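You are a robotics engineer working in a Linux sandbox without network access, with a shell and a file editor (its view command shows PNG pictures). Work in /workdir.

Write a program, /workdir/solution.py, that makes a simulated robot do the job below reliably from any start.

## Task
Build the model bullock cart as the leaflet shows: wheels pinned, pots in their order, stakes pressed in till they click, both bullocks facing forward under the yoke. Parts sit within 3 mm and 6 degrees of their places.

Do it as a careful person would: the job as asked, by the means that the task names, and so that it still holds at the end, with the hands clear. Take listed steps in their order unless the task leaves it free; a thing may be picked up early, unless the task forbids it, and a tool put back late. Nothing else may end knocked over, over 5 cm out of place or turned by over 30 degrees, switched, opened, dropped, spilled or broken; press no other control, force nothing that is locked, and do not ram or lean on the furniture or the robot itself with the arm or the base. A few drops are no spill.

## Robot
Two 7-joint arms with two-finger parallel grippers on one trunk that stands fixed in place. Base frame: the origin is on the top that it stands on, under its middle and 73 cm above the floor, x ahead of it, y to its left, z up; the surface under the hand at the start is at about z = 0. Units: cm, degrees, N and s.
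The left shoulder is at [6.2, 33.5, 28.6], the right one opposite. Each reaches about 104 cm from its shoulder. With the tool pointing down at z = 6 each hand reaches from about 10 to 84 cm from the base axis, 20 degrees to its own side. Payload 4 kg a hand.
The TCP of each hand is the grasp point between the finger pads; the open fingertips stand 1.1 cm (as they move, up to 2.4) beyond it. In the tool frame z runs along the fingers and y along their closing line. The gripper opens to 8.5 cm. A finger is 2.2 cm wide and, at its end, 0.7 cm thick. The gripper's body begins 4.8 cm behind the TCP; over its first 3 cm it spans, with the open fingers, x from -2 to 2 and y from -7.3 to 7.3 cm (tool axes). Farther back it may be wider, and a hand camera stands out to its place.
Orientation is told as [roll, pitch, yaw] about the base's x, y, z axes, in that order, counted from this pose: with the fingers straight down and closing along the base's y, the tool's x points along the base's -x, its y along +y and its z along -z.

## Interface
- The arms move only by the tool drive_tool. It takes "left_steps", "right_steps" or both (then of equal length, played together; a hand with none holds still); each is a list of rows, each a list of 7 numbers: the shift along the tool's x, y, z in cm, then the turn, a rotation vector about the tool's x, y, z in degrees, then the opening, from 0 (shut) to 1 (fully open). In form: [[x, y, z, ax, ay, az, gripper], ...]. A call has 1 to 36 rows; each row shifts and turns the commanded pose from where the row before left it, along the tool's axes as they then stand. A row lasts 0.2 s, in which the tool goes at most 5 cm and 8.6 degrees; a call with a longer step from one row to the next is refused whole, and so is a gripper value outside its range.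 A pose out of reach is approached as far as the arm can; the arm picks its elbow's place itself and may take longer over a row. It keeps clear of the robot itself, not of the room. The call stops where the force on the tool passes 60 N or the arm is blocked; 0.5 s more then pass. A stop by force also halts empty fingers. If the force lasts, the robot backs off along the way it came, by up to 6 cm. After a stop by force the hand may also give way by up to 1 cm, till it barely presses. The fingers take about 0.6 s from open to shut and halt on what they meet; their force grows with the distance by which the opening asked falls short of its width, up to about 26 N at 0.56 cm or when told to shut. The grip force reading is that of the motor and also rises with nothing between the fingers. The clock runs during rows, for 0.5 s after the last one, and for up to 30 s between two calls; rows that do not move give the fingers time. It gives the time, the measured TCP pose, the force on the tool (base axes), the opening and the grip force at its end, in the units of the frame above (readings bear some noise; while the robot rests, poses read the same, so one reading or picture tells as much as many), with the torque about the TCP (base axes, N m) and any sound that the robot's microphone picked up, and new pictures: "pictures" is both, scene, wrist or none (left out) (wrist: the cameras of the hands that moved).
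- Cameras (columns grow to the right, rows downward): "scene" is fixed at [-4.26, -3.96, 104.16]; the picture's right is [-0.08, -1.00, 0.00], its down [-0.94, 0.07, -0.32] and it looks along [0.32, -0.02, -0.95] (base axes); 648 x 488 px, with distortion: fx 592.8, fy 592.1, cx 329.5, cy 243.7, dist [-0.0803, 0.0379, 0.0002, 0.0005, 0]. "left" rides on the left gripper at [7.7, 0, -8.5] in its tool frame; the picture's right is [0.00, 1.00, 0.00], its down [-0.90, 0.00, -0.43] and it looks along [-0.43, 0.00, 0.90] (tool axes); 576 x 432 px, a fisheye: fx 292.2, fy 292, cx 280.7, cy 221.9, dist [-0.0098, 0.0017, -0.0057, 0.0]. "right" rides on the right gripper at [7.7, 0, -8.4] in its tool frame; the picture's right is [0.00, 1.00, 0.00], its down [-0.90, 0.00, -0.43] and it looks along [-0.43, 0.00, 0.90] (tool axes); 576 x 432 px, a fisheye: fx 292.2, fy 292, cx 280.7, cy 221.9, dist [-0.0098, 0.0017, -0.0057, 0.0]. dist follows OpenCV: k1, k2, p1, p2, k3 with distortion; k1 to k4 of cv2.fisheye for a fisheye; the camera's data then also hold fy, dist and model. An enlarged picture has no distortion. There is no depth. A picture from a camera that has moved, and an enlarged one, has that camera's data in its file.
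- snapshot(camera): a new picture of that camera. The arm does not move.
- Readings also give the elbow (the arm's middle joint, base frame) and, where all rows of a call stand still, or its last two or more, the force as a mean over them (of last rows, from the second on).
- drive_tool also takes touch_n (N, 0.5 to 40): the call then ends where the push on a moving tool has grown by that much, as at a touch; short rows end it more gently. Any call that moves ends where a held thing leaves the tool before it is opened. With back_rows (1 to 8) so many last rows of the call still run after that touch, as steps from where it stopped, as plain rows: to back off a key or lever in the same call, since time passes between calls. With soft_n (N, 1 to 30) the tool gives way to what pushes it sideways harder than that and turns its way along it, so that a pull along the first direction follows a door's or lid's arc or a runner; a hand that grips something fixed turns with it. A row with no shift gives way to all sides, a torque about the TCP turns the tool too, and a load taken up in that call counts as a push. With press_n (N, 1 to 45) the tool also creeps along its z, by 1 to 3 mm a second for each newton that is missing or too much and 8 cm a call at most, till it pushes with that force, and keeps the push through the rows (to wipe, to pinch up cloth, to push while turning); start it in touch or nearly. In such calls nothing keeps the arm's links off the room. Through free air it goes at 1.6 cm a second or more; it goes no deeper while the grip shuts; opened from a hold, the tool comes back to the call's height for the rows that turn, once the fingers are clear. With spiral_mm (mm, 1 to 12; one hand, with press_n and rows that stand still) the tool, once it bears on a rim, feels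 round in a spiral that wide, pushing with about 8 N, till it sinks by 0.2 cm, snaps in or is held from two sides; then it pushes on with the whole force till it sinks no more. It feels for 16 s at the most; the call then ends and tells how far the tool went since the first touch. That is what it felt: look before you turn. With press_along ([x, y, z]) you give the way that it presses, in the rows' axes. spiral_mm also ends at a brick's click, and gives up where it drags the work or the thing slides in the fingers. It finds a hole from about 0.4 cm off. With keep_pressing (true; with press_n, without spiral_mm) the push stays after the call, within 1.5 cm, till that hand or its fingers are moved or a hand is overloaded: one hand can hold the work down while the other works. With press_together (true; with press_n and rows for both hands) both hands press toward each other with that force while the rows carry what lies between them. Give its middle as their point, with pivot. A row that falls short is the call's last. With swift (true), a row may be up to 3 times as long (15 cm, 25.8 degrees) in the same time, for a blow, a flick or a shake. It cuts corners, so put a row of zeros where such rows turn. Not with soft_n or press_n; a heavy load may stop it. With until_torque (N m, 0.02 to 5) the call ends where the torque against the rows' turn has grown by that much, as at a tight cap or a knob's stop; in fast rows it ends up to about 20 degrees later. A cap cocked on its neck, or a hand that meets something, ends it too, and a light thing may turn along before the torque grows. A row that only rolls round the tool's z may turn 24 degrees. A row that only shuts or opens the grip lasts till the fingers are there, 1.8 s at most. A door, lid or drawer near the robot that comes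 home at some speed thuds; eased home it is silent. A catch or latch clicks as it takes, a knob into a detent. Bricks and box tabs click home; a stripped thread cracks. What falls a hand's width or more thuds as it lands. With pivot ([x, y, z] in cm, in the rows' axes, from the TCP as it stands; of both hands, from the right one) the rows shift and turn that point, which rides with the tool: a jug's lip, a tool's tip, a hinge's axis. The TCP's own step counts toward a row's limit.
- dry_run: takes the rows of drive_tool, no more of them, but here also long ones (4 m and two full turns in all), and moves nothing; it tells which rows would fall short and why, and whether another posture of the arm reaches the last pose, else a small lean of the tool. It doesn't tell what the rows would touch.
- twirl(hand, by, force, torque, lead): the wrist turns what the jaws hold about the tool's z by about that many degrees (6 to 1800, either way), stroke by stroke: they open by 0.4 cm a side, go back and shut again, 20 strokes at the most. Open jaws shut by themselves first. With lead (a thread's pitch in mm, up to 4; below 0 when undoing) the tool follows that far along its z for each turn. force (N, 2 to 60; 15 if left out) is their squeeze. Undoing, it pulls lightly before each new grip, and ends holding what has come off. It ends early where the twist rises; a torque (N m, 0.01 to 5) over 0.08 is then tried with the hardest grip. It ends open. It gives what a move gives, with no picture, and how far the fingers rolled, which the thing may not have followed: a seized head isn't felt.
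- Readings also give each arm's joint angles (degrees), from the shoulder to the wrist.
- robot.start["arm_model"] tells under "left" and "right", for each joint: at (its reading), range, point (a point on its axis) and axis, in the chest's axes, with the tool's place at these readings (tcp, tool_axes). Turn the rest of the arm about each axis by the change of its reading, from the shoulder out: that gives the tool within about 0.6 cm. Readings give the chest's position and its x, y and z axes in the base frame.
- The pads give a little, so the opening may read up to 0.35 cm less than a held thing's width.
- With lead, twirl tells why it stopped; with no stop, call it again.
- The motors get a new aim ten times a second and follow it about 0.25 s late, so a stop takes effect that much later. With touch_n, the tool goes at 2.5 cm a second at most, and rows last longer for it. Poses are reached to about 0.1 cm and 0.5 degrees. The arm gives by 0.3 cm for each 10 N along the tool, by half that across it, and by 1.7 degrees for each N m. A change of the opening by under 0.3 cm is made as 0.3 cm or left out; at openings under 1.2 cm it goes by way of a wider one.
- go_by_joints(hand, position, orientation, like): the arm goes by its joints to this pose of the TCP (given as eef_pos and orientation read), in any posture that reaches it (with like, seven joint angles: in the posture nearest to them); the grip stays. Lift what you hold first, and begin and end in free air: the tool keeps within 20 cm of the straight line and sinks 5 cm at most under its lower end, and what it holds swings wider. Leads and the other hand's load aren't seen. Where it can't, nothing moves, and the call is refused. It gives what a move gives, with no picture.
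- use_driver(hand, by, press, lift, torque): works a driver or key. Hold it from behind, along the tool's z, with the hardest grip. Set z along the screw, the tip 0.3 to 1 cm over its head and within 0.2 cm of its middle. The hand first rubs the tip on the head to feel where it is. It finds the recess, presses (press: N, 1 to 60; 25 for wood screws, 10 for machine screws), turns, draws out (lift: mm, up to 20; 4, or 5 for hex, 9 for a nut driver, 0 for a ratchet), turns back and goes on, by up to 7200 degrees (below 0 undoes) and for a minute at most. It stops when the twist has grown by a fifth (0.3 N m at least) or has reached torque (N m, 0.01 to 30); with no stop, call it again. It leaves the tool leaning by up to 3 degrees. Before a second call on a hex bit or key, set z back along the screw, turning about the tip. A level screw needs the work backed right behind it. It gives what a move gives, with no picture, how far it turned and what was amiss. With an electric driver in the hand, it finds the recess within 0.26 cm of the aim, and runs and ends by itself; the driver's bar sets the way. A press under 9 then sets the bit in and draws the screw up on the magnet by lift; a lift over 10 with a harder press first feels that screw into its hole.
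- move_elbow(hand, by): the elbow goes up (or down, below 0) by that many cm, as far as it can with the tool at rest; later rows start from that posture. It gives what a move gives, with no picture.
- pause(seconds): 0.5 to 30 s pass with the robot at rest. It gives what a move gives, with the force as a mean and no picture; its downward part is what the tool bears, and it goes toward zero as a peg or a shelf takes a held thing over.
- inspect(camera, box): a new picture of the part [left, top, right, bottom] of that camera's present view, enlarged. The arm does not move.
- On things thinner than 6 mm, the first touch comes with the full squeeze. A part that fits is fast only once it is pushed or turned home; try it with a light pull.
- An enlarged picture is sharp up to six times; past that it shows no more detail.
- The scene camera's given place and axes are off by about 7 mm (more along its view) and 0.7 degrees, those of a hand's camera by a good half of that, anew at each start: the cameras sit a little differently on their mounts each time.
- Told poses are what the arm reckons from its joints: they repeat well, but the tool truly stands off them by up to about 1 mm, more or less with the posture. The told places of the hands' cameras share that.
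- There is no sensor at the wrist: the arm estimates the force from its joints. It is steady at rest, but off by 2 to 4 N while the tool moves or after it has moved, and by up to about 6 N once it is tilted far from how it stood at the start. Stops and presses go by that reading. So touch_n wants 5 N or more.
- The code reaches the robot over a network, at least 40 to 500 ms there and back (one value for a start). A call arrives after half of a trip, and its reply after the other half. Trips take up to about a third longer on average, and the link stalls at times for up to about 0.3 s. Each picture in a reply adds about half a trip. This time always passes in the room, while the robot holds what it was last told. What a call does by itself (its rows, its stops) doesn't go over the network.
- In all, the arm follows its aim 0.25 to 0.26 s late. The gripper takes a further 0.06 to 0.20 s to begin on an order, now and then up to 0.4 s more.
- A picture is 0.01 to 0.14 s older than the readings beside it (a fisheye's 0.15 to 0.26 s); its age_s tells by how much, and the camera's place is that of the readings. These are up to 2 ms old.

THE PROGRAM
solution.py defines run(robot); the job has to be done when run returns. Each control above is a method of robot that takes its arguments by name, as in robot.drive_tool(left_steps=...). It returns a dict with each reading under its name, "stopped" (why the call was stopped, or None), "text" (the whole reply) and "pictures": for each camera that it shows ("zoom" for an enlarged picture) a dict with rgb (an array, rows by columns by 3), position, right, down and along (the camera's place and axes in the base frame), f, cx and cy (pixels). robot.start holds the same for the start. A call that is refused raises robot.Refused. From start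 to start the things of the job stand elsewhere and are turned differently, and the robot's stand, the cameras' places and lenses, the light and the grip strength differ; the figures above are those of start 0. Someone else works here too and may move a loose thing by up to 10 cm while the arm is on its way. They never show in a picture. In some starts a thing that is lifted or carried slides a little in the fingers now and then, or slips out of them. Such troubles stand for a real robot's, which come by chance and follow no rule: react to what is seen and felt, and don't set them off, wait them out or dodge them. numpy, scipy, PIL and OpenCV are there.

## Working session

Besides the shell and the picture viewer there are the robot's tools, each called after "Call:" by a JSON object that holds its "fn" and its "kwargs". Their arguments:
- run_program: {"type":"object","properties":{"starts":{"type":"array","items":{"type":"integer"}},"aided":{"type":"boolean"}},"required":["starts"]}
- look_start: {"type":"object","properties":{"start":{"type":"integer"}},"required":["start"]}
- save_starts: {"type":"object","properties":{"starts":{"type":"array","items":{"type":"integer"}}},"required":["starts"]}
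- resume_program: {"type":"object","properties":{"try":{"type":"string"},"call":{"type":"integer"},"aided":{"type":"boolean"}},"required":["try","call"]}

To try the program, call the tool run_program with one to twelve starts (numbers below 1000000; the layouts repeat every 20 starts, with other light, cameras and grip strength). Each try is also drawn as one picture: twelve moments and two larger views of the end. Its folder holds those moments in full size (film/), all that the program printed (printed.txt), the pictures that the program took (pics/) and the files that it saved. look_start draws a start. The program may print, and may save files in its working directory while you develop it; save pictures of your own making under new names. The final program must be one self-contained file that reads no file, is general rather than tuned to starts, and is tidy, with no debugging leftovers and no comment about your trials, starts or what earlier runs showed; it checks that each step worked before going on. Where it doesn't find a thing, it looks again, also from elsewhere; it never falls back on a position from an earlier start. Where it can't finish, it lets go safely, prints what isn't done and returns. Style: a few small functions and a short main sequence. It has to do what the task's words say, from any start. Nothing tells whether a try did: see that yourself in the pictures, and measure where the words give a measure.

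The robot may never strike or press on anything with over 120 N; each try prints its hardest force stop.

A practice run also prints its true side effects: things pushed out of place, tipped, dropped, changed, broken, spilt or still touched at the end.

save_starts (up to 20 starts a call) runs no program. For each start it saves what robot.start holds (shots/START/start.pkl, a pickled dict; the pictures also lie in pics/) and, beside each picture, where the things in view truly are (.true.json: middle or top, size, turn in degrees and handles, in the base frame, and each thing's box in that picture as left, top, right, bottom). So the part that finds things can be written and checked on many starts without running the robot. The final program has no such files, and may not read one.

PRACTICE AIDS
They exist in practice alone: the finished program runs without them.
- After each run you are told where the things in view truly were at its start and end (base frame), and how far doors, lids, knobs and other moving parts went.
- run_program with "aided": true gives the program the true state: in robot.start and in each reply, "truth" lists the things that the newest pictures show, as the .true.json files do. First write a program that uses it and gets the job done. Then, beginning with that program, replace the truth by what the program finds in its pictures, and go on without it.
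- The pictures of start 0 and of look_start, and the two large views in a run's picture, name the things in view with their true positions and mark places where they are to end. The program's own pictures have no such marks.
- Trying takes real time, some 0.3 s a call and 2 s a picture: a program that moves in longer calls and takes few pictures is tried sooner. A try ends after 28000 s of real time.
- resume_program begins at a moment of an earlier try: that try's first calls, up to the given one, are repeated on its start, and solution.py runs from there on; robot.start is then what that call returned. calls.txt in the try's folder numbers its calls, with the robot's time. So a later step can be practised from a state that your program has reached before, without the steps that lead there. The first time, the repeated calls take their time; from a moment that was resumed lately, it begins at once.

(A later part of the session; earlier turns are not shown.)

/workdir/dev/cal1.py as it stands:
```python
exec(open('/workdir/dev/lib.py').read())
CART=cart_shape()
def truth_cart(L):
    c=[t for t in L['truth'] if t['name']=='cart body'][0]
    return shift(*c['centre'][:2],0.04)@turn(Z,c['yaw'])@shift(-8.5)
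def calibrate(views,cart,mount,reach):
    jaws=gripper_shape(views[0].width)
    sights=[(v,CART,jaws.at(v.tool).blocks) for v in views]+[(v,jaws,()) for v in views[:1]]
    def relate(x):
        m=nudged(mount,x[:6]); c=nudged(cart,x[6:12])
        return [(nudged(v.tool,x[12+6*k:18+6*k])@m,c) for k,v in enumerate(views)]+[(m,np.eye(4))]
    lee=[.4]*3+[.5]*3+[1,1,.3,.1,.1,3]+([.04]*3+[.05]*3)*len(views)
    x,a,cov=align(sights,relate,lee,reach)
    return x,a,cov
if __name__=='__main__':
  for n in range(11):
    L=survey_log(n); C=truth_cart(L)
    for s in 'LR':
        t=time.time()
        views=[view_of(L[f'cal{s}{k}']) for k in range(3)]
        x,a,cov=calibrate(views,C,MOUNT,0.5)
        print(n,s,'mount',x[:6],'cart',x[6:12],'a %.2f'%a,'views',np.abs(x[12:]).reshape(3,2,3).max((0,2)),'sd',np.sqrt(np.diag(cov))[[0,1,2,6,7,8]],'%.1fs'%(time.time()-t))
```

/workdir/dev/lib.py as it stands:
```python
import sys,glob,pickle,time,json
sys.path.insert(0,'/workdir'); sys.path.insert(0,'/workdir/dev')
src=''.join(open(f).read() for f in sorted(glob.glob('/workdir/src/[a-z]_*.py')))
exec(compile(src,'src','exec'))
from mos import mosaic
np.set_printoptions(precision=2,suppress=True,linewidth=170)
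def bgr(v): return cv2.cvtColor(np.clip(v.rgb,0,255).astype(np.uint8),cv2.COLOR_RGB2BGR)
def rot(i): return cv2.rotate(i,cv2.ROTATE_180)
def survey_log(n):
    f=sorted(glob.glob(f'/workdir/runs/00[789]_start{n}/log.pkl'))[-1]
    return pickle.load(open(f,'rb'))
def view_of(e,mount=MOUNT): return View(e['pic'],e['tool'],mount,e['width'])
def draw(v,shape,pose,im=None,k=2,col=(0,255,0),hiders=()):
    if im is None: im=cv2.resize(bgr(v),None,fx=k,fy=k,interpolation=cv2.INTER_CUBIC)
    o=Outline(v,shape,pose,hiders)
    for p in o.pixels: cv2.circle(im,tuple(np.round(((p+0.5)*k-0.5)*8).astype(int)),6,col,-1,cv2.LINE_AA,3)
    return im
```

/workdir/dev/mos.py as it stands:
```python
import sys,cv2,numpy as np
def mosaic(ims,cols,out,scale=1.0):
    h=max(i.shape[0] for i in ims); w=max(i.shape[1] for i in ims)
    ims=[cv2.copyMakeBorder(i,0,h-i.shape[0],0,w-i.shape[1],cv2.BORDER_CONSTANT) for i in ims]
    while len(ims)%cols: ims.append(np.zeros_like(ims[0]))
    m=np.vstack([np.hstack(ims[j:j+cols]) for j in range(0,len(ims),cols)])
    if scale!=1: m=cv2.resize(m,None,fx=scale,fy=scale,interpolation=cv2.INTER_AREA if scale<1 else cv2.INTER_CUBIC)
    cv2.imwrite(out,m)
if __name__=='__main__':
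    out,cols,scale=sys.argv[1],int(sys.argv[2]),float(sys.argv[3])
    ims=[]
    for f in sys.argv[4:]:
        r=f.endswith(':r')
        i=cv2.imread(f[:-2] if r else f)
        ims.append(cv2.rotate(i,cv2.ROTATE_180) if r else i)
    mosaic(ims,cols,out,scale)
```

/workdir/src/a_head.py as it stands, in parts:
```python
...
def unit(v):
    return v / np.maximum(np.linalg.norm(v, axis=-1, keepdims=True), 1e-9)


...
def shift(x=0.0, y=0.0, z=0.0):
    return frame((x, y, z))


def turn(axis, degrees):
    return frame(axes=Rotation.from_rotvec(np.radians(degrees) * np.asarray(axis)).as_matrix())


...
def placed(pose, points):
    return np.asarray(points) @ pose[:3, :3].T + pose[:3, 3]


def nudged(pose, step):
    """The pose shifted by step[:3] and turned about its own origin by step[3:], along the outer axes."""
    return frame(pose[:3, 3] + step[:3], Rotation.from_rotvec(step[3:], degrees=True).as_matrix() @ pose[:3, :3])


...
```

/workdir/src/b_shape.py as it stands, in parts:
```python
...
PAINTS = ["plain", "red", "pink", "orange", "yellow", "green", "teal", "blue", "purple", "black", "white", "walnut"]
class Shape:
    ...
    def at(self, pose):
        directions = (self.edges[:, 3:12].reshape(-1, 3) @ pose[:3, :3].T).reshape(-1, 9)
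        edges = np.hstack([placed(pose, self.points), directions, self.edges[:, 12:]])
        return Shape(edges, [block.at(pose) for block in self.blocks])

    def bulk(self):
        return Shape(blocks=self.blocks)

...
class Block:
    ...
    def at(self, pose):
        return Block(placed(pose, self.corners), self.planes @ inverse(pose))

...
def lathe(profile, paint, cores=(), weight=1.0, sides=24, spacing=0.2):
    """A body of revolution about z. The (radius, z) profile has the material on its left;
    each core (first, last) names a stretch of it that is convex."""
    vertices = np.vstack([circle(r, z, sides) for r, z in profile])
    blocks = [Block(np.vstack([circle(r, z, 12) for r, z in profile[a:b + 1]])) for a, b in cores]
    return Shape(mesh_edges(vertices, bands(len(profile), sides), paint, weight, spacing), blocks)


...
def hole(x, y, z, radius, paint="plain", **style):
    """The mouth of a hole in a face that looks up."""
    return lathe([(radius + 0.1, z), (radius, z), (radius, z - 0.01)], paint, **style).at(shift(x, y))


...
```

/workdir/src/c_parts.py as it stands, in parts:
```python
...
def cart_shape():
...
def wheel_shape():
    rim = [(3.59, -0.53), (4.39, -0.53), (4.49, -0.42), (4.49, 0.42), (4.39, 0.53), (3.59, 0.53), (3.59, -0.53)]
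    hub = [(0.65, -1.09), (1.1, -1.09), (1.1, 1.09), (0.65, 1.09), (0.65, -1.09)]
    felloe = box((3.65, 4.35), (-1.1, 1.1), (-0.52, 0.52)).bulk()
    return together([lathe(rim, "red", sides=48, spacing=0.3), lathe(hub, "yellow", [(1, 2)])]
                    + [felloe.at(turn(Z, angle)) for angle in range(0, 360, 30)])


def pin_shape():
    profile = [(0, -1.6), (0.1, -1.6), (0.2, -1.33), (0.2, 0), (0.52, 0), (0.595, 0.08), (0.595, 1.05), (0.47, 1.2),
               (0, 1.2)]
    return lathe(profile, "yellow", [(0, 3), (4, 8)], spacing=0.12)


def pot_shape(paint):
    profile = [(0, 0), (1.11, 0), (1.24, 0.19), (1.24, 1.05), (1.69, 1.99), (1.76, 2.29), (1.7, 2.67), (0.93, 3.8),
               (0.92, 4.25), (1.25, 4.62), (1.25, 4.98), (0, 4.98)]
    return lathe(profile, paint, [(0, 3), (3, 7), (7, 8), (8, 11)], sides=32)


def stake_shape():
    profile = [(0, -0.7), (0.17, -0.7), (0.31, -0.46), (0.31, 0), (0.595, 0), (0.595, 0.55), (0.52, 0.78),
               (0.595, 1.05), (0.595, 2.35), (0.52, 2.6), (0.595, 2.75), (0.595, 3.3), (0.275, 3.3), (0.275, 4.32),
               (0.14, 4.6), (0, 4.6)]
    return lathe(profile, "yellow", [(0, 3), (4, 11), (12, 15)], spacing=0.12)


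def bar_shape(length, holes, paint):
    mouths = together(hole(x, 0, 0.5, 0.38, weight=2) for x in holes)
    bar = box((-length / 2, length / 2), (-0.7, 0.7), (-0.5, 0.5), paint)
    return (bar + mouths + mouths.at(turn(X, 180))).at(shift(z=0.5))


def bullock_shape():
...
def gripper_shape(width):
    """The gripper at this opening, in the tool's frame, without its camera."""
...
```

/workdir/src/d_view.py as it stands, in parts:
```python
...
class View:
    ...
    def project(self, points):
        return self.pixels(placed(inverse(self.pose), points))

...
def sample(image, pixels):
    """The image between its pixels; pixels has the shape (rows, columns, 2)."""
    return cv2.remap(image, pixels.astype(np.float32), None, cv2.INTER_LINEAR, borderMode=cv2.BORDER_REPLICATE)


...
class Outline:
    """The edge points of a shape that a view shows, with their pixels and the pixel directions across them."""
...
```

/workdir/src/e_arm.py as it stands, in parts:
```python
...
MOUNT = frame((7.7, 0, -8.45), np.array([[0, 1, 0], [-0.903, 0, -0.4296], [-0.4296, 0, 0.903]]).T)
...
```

View /workdir/v/s.png

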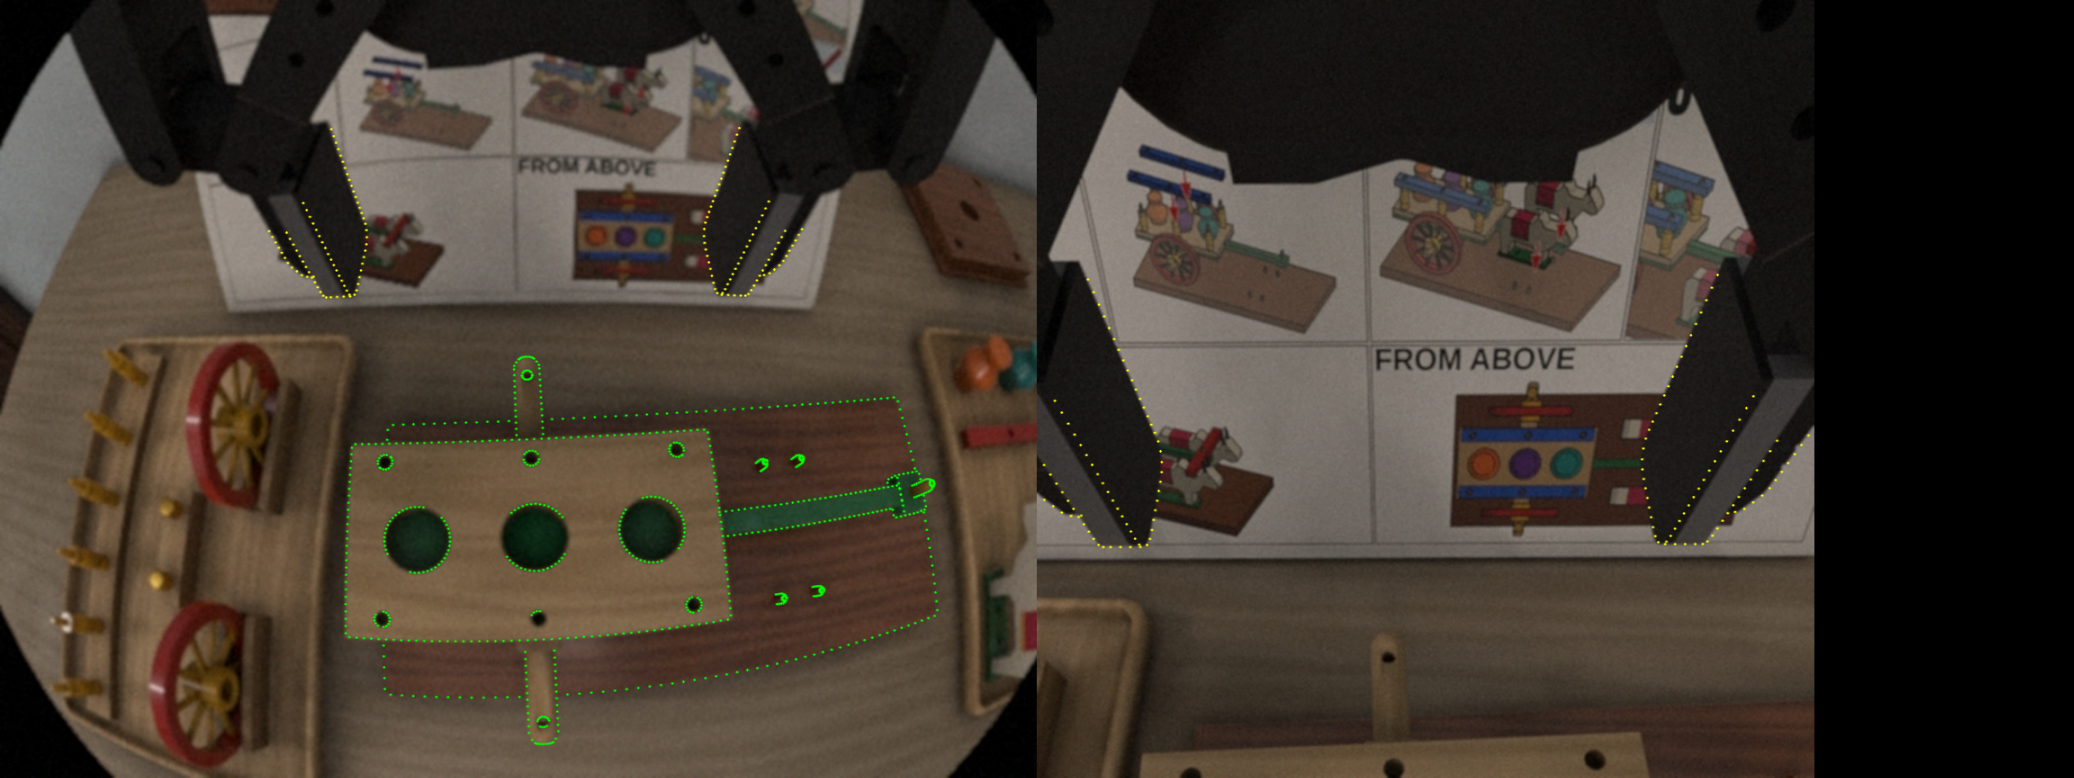

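```bash
cd /workdir && python3 - <<'E'
import re
s=open('src/b_shape.py').read()
s=s.replace("lathe([(radius + 0.1, z), (radius, z), (radius, z - 0.01)], paint, **style)","lathe([(radius + 0.1, z), (radius, z), (radius + 0.1, z - 0.01)], paint, **style)")
open('src/b_shape.py','w').write(s)
E
cat >> dev/lib.py <<'E'
SH=dict(cart=cart_shape(),wheel=wheel_shape(),pin=pin_shape(),stake=stake_shape(),rail=bar_shape(14.4,(-6,0,6),'blue'),yoke=bar_shape(11.6,(0,),'red'),bullock=bullock_shape(),**{c+' pot':pot_shape(c) for c in('orange','purple','teal')})
def truth_parts(truth):
    out=[];seen=set()
    for t in truth:
        key=(t['name'],tuple(np.round(t['centre'],0)))
        if key in seen: continue
        seen.add(key)
        n=t['name']; P=shift(*t['centre'])@turn(Z,t['yaw'])
        if n=='cart body': out.append(('cart',shift(*t['centre'][:2],0.04)@turn(Z,t['yaw'])@shift(-8.5)))
        elif n=='cart wheel': out.append(('wheel',P@turn(X,90)))
        elif n=='brass linchpin': out.append(('pin',P@shift(z=0.2)))
        elif n=='side rail': out.append(('rail',P@shift(z=-0.5)))
        elif n=='red yoke': out.append(('yoke',P@turn(Z,90)@shift(z=-0.5)))
        elif n=='toy bullock': out.append(('bullock',P@shift(-1.9,0,-4.5)))
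        elif n.endswith('pot'): out.append((n,P@shift(z=-2.5)))
        elif n=='yellow stake': out.append(('stake',P@shift(z=-2.0)))
    st=sorted([p for k,p in out if k=='stake'],key=lambda p:p[0,3])
    if len(st)==3:
        d=unit(st[2][:3,3]-st[0][:3,3])*4.4
        out+=[('stake',shift(*(d*k))@st[2]) for k in(1,2,3)]
    return out
def mounts():
    return pickle.load(open('/workdir/dev/mounts.pkl','rb'))
E
python3 - <<'E'
exec(open('/workdir/dev/cal1.py').read().split("if __name__")[0])
M={}
for n in range(11):
    L=survey_log(n); C=truth_cart(L)
    for s in 'LR':
        x,a,cov=calibrate([view_of(L[f'cal{s}{k}']) for k in range(3)],C,MOUNT,0.5)
        M[n,{'L':'left','R':'right'}[s]]=nudged(MOUNT,x[:6])
pickle.dump(M,open('dev/mounts.pkl','wb'))
import matplotlib; matplotlib.use('Agg'); import matplotlib.pyplot as plt
S={}
for n in range(11):
    L=survey_log(n); parts=truth_parts(L['truth'])
    for side,tags in(('left',('overL','calL0','calL1','calL2')),('right',('overR','calR0','calR2','leaf'))):
        v=view_of(L[tags[0]],M[n,side])
        ref=np.median(v.rgb[30:230,130:450].reshape(-1,3),0)
        print(n,side,ref,np.log(ref/ref[1]))
        for t in tags:
            v=view_of(L[t],M[n,side]); 
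            for i,(k,P) in enumerate(parts):
                hid=gripper_shape(8.5).at(v.tool).blocks+[b for j,(k2,P2) in enumerate(parts) if j!=i for b in SH[k2].bulk().at(P2).blocks]
                o=Outline(v,SH[k],P,hid)
                if len(o.points)<5: continue
                px=o.pixels-o.across*(0.25*o.scale)[:,None]
                c=sample(v.rgb,px[None])[0]/ref
                for p in set(o.paints[o.rim]):
                    S.setdefault((k,PAINTS[p]),[]).append(c[o.rim&(o.paints==p)])
            g=v.rgb[20:240:6,100:480:6].reshape(-1,3)/ref
            S.setdefault(('all','all'),[]).append(g)
keys=list(S); fig,ax=plt.subplots(4,5,figsize=(20,14))
for a,k in zip(ax.ravel(),keys):
    c=np.vstack(S[k])+0.05; l=np.log(c)
    a.hist2d(l[:,0]-l[:,1],l[:,2]-l[:,1],bins=70,range=[[-2,2.2],[-2,2.2]],norm='log'); a.set_title(str(k)+' %.2f'%np.median(c.max(1))); a.grid(alpha=.4)
plt.tight_layout(); plt.savefig('v/s.png',dpi=85)
E
```

```text
Traceback (most recent call last):
  File "<stdin>", line 9, in <module>
ModuleNotFoundError: No module named 'matplotlib'
```

View /workdir/v/s.png

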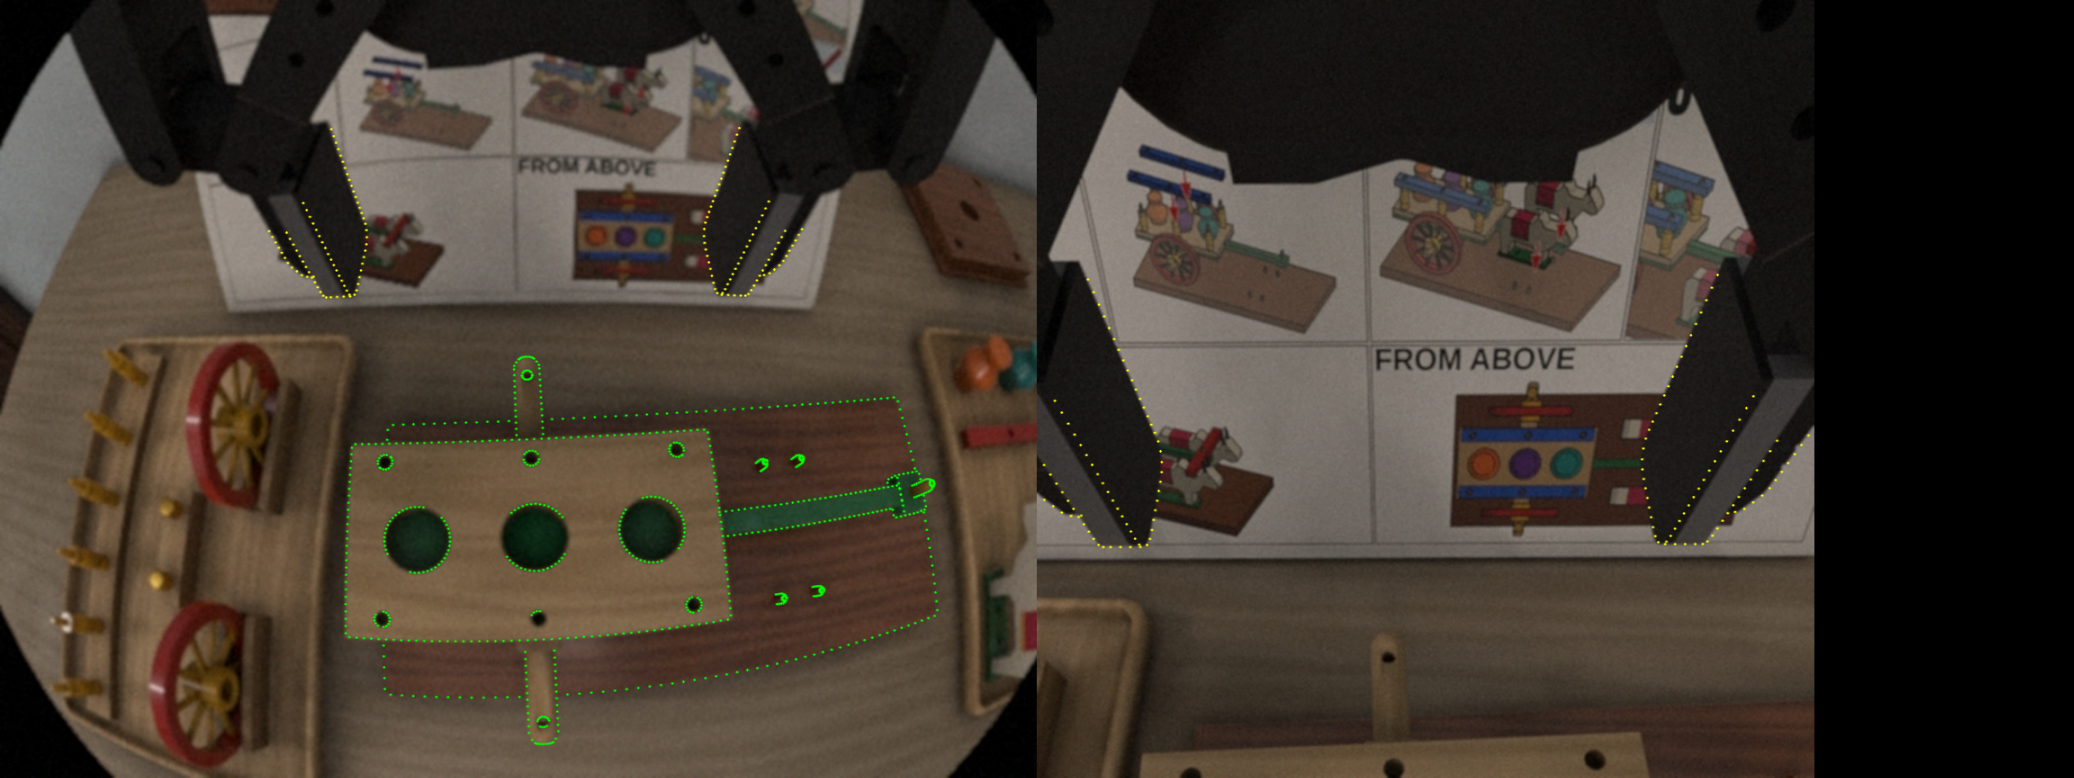

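```bash
cd /workdir && cat > dev/col1.py <<'E'
exec(open('/workdir/dev/lib.py').read())
M=mounts();S={}
for n in range(11):
    L=survey_log(n); parts=truth_parts(L['truth'])
    for side,tags in(('left',('overL','calL0','calL1','calL2')),('right',('overR','calR0','calR2','leaf'))):
        v=view_of(L[tags[0]],M[n,side])
        ref=np.median(v.rgb[30:230,130:450].reshape(-1,3),0)
        if n<4: print(n,side,ref,np.log(ref/ref[1]))
        for t in tags:
            v=view_of(L[t],M[n,side]); v.rgb=cv2.GaussianBlur(v.rgb,(0,0),0.8)
            for i,(k,P) in enumerate(parts):
                hid=gripper_shape(8.5).at(v.tool).blocks+[b for j,(k2,P2) in enumerate(parts) if j!=i for b in SH[k2].bulk().at(P2).blocks]
                o=Outline(v,SH[k],P,hid)
                if len(o.points)<5: continue
                px=o.pixels-o.across*(0.3*o.scale)[:,None]
                c=sample(v.rgb,px[None])[0]/ref
                for p in set(o.paints[o.rim]):
                    S.setdefault((k,PAINTS[p]),[]).append(c[o.rim&(o.paints==p)])
            g=v.rgb[20:240:6,100:480:6].reshape(-1,3)/ref
            S.setdefault(('all','all'),[]).append(g)
ims=[]
for k in S:
    c=np.vstack(S[k])+0.05; l=np.log(c)
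    h=np.histogram2d(l[:,2]-l[:,1],l[:,0]-l[:,1],bins=80,range=[[-2,2],[-2,2]])[0]
    im=cv2.applyColorMap((np.log1p(h)/np.log1p(h.max())*255).astype(np.uint8),cv2.COLORMAP_INFERNO)
    im=cv2.resize(im,(320,320),interpolation=cv2.INTER_NEAREST)
    for q in range(0,320,40): im[q,:]=im[:,q]=(90,90,90) if q!=160 else (200,200,200)
    cv2.putText(im,'%s %s %.2f'%(*k,np.median(c.max(1))),(3,14),0,0.5,(255,255,255)); ims.append(im)
    print(k,np.median(np.c_[l[:,0]-l[:,1],l[:,2]-l[:,1]],0))
mosaic(ims,5,'v/s.png')
E
python3 dev/col1.py
```

```text
0 left [134. 120.  95.] [ 0.11  0.   -0.23]
0 right [116.  91.  72.] [ 0.24  0.   -0.23]
1 left [137. 113.  88.] [ 0.19  0.   -0.25]
1 right [86. 70. 58.] [ 0.21  0.   -0.19]
2 left [116. 106.  93.] [ 0.09  0.   -0.13]
2 right [99. 87. 76.] [ 0.13  0.   -0.14]
3 left [152. 137. 111.] [ 0.1   0.   -0.21]
3 right [109.  92.  77.] [ 0.17  0.   -0.18]
('cart', 'plain') [ 0.03 -0.1 ]
('cart', 'walnut') [ 0.17 -0.03]
('cart', 'yellow') [ 0.22 -0.54]
('cart', 'green') [-0.69 -0.21]
('wheel', 'red') [ 0.74 -0.17]
('wheel', 'yellow') [ 0.16 -0.86]
('pin', 'yellow') [ 0.11 -0.44]
('rail', 'plain') [-0.39  0.65]
('rail', 'blue') [-0.37  0.64]
('bullock', 'white') [-0.1   0.09]
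('bullock', 'pink') [0.6  0.33]
('bullock', 'green') [-0.29 -0.22]
('orange pot', 'orange') [ 0.44 -0.4 ]
('purple pot', 'purple') [0.2  0.69]
('teal pot', 'teal') [-0.78  0.12]
('yoke', 'plain') [0.69 0.07]
('yoke', 'red') [0.68 0.03]
('stake', 'yellow') [ 0.16 -0.71]
('all', 'all') [ 0.   -0.02]
```

View /workdir/v/s.png

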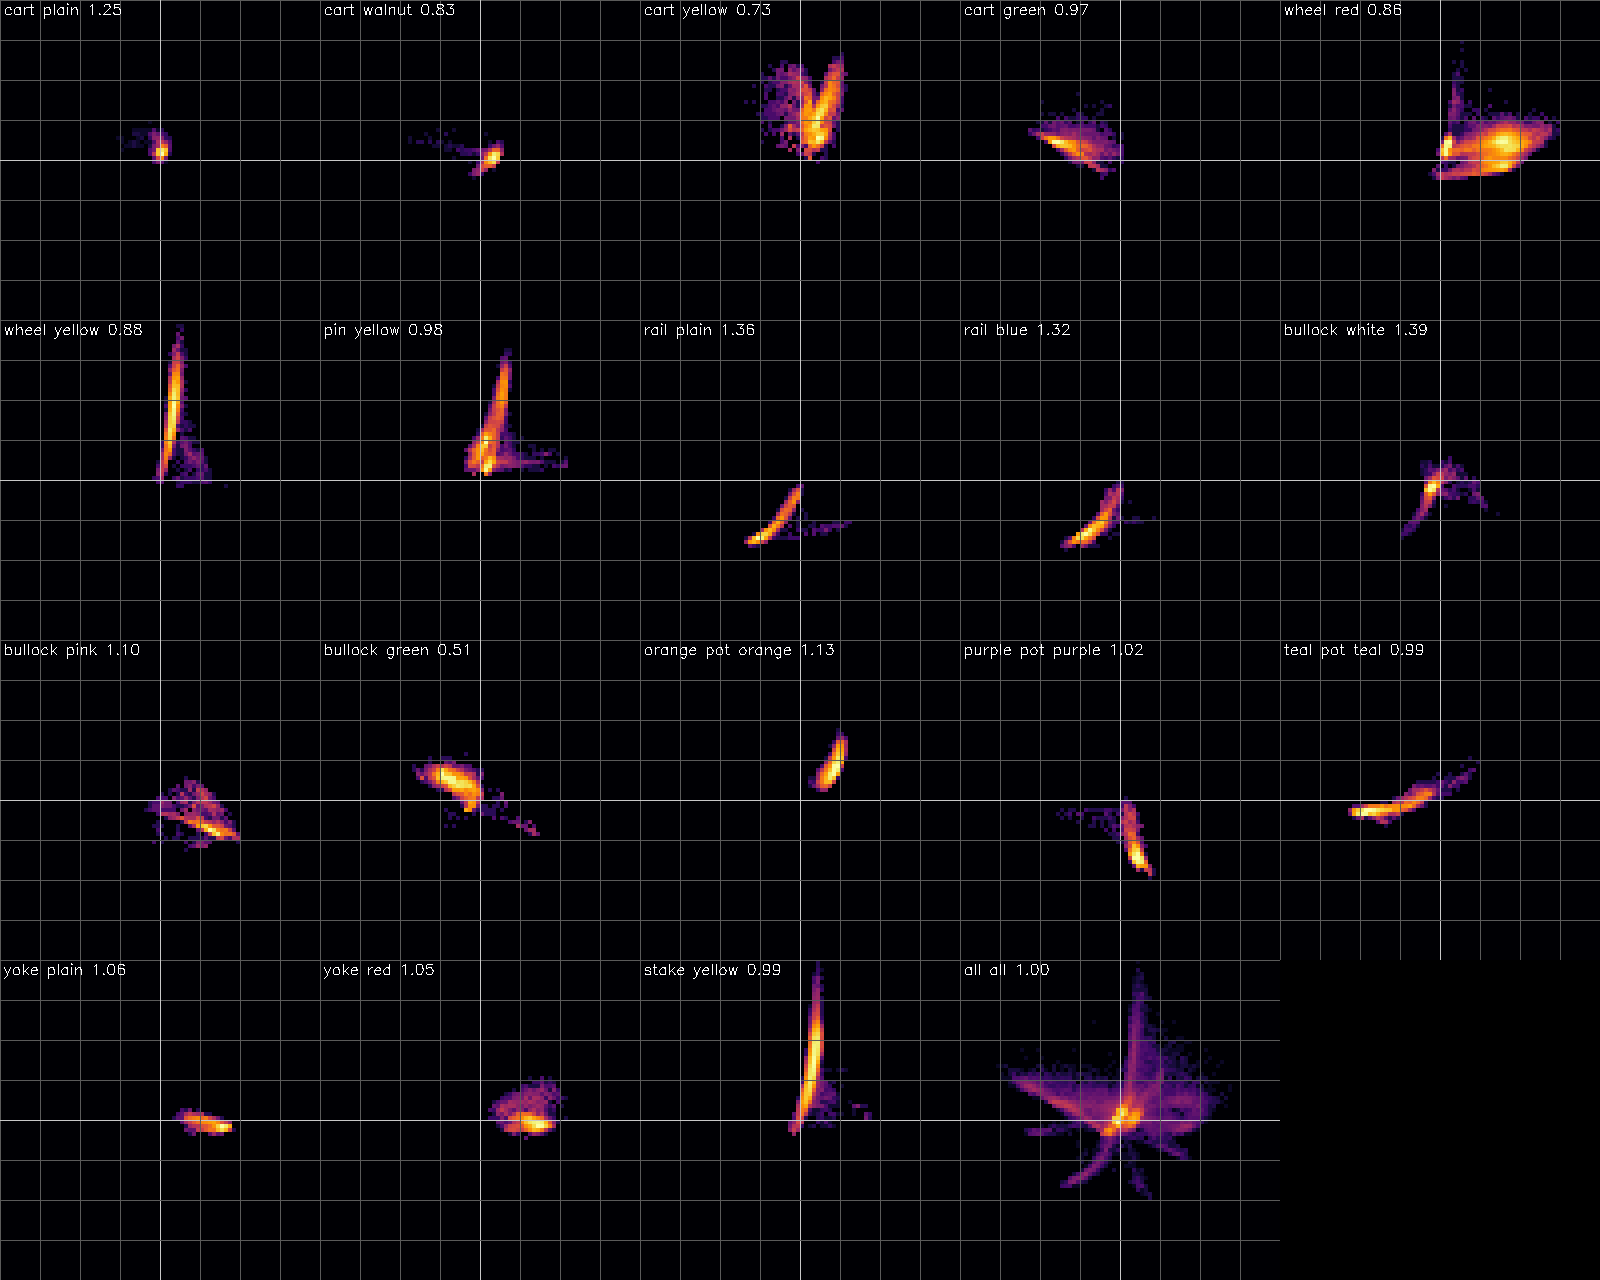

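```bash
cd /workdir && python3 - <<'E'
exec(open('/workdir/dev/lib.py').read())
M=mounts()
ims=[]
for n in (0,2,6,9):
    L=survey_log(n)
    for t,s in(('overL','left'),('overR','right')):
        v=view_of(L[t],M[n,s])
        xs=np.arange(85,0,-0.2); ys=np.arange(60,-75,-0.2)
        P=np.stack([*np.meshgrid(xs,ys,indexing='ij'),np.zeros((len(xs),len(ys)))],-1)
        im=np.clip(sample(v.rgb,v.project(P))*1.4,0,255).astype(np.uint8)[...,::-1].copy()
        for x in range(0,85,10): im[int((85-x)*5)-1,::3]=(0,255,0)
        for y in range(-70,60,10): im[::3,int((60-y)*5)]=(0,255,0) if y else (0,0,255)
        if (s=='left')==(n in(0,6)) or n==2: ims.append(im)
v=view_of(survey_log(0)['overL'],M[0,'left'])
mosaic(ims,3,'v/s.png')
E
```

```text
(no output)
```

View /workdir/v/s.png

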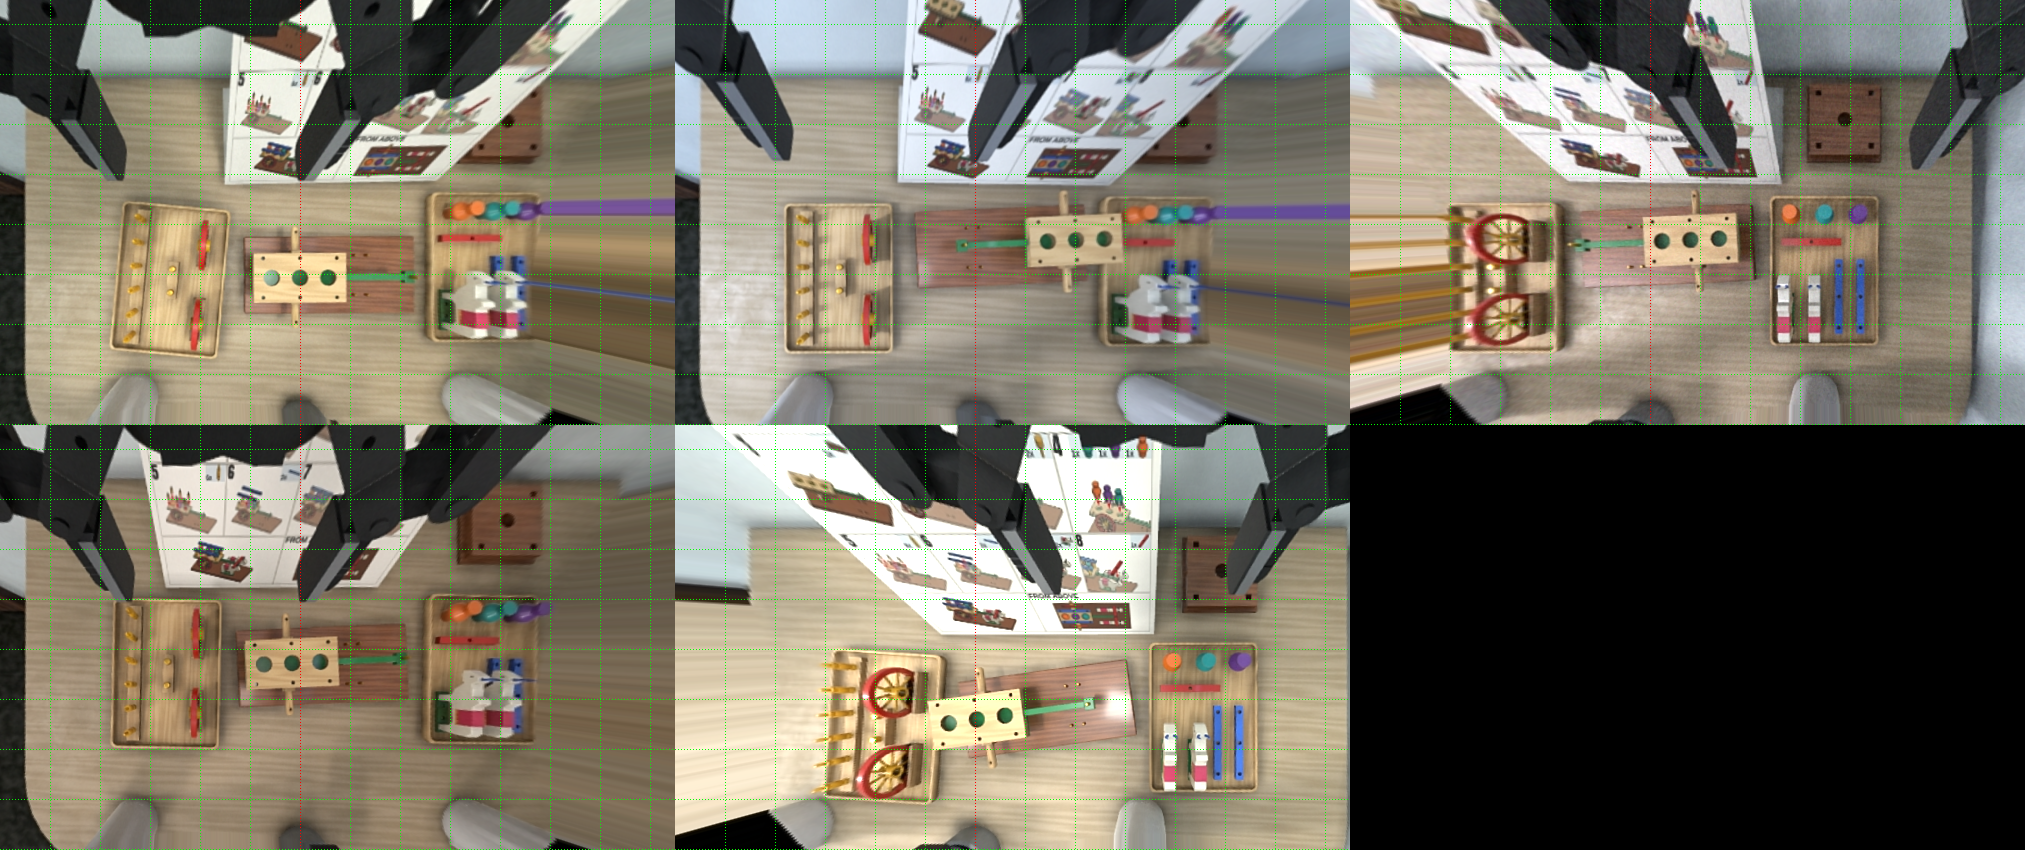

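```bash
cd /workdir && python3 - <<'E'
exec(open('/workdir/dev/lib.py').read())
M=mounts()
# triangulate by plane sweep: best slope by photo-consistency
for n,x0,y0 in ((0,48.2,-6),(6,52.5,5.5),(9,43,-14.5)):
    L=survey_log(n); vs=[view_of(L[t],M[n,s]) for t,s in(('leaf','right'),('overR','right'),('overL','left'))]
    best=[]
    for sl in np.arange(50,80,1.):
      for dx in np.arange(-1,1.1,0.25):
        P=shift(x0+dx,y0,0)@turn(Y,-sl)
        G=np.stack([*np.meshgrid(np.arange(28,1,-0.25),np.arange(20,-20,-0.25),indexing='ij'),np.zeros((108,160))],-1)
        W=placed(P,G); I=[sample(v.rgb,v.project(W)).mean(-1) for v in vs]
        I2=[i-cv2.GaussianBlur(i,(0,0),3) for i in I]
        ok=[cv2.erode((cv2.GaussianBlur(i,(0,0),3)>50).astype(np.uint8),np.ones((7,7)))>0 for i in I]
        best.append(((I2[0]*I2[1])[ok[0]&ok[1]].mean()+(I2[0]*I2[2])[ok[0]&ok[2]].mean(),sl,x0+dx))
    _,sl,x=max(best); print(n,sl,x)
    P=shift(x,y0,0)@turn(Y,-sl)
    G=np.stack([*np.meshgrid(np.arange(40,-3,-0.1),np.arange(25,-25,-0.1),indexing='ij'),np.zeros((430,500))],-1)
    im=np.clip(sample(vs[0].rgb,vs[0].project(placed(P,G)))*1.3,0,255).astype(np.uint8)[...,::-1].copy()
    im[::50,::3]=(0,255,0); im[::3,::50]=(0,255,0)
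    cv2.imwrite(f'v/l{n}.png',im)
E
python3 dev/mos.py v/s.png 3 1.2 v/l0.png v/l6.png v/l9.png
```

```text
0 60.0 48.2
6 60.0 52.25
9 60.0 42.75
```

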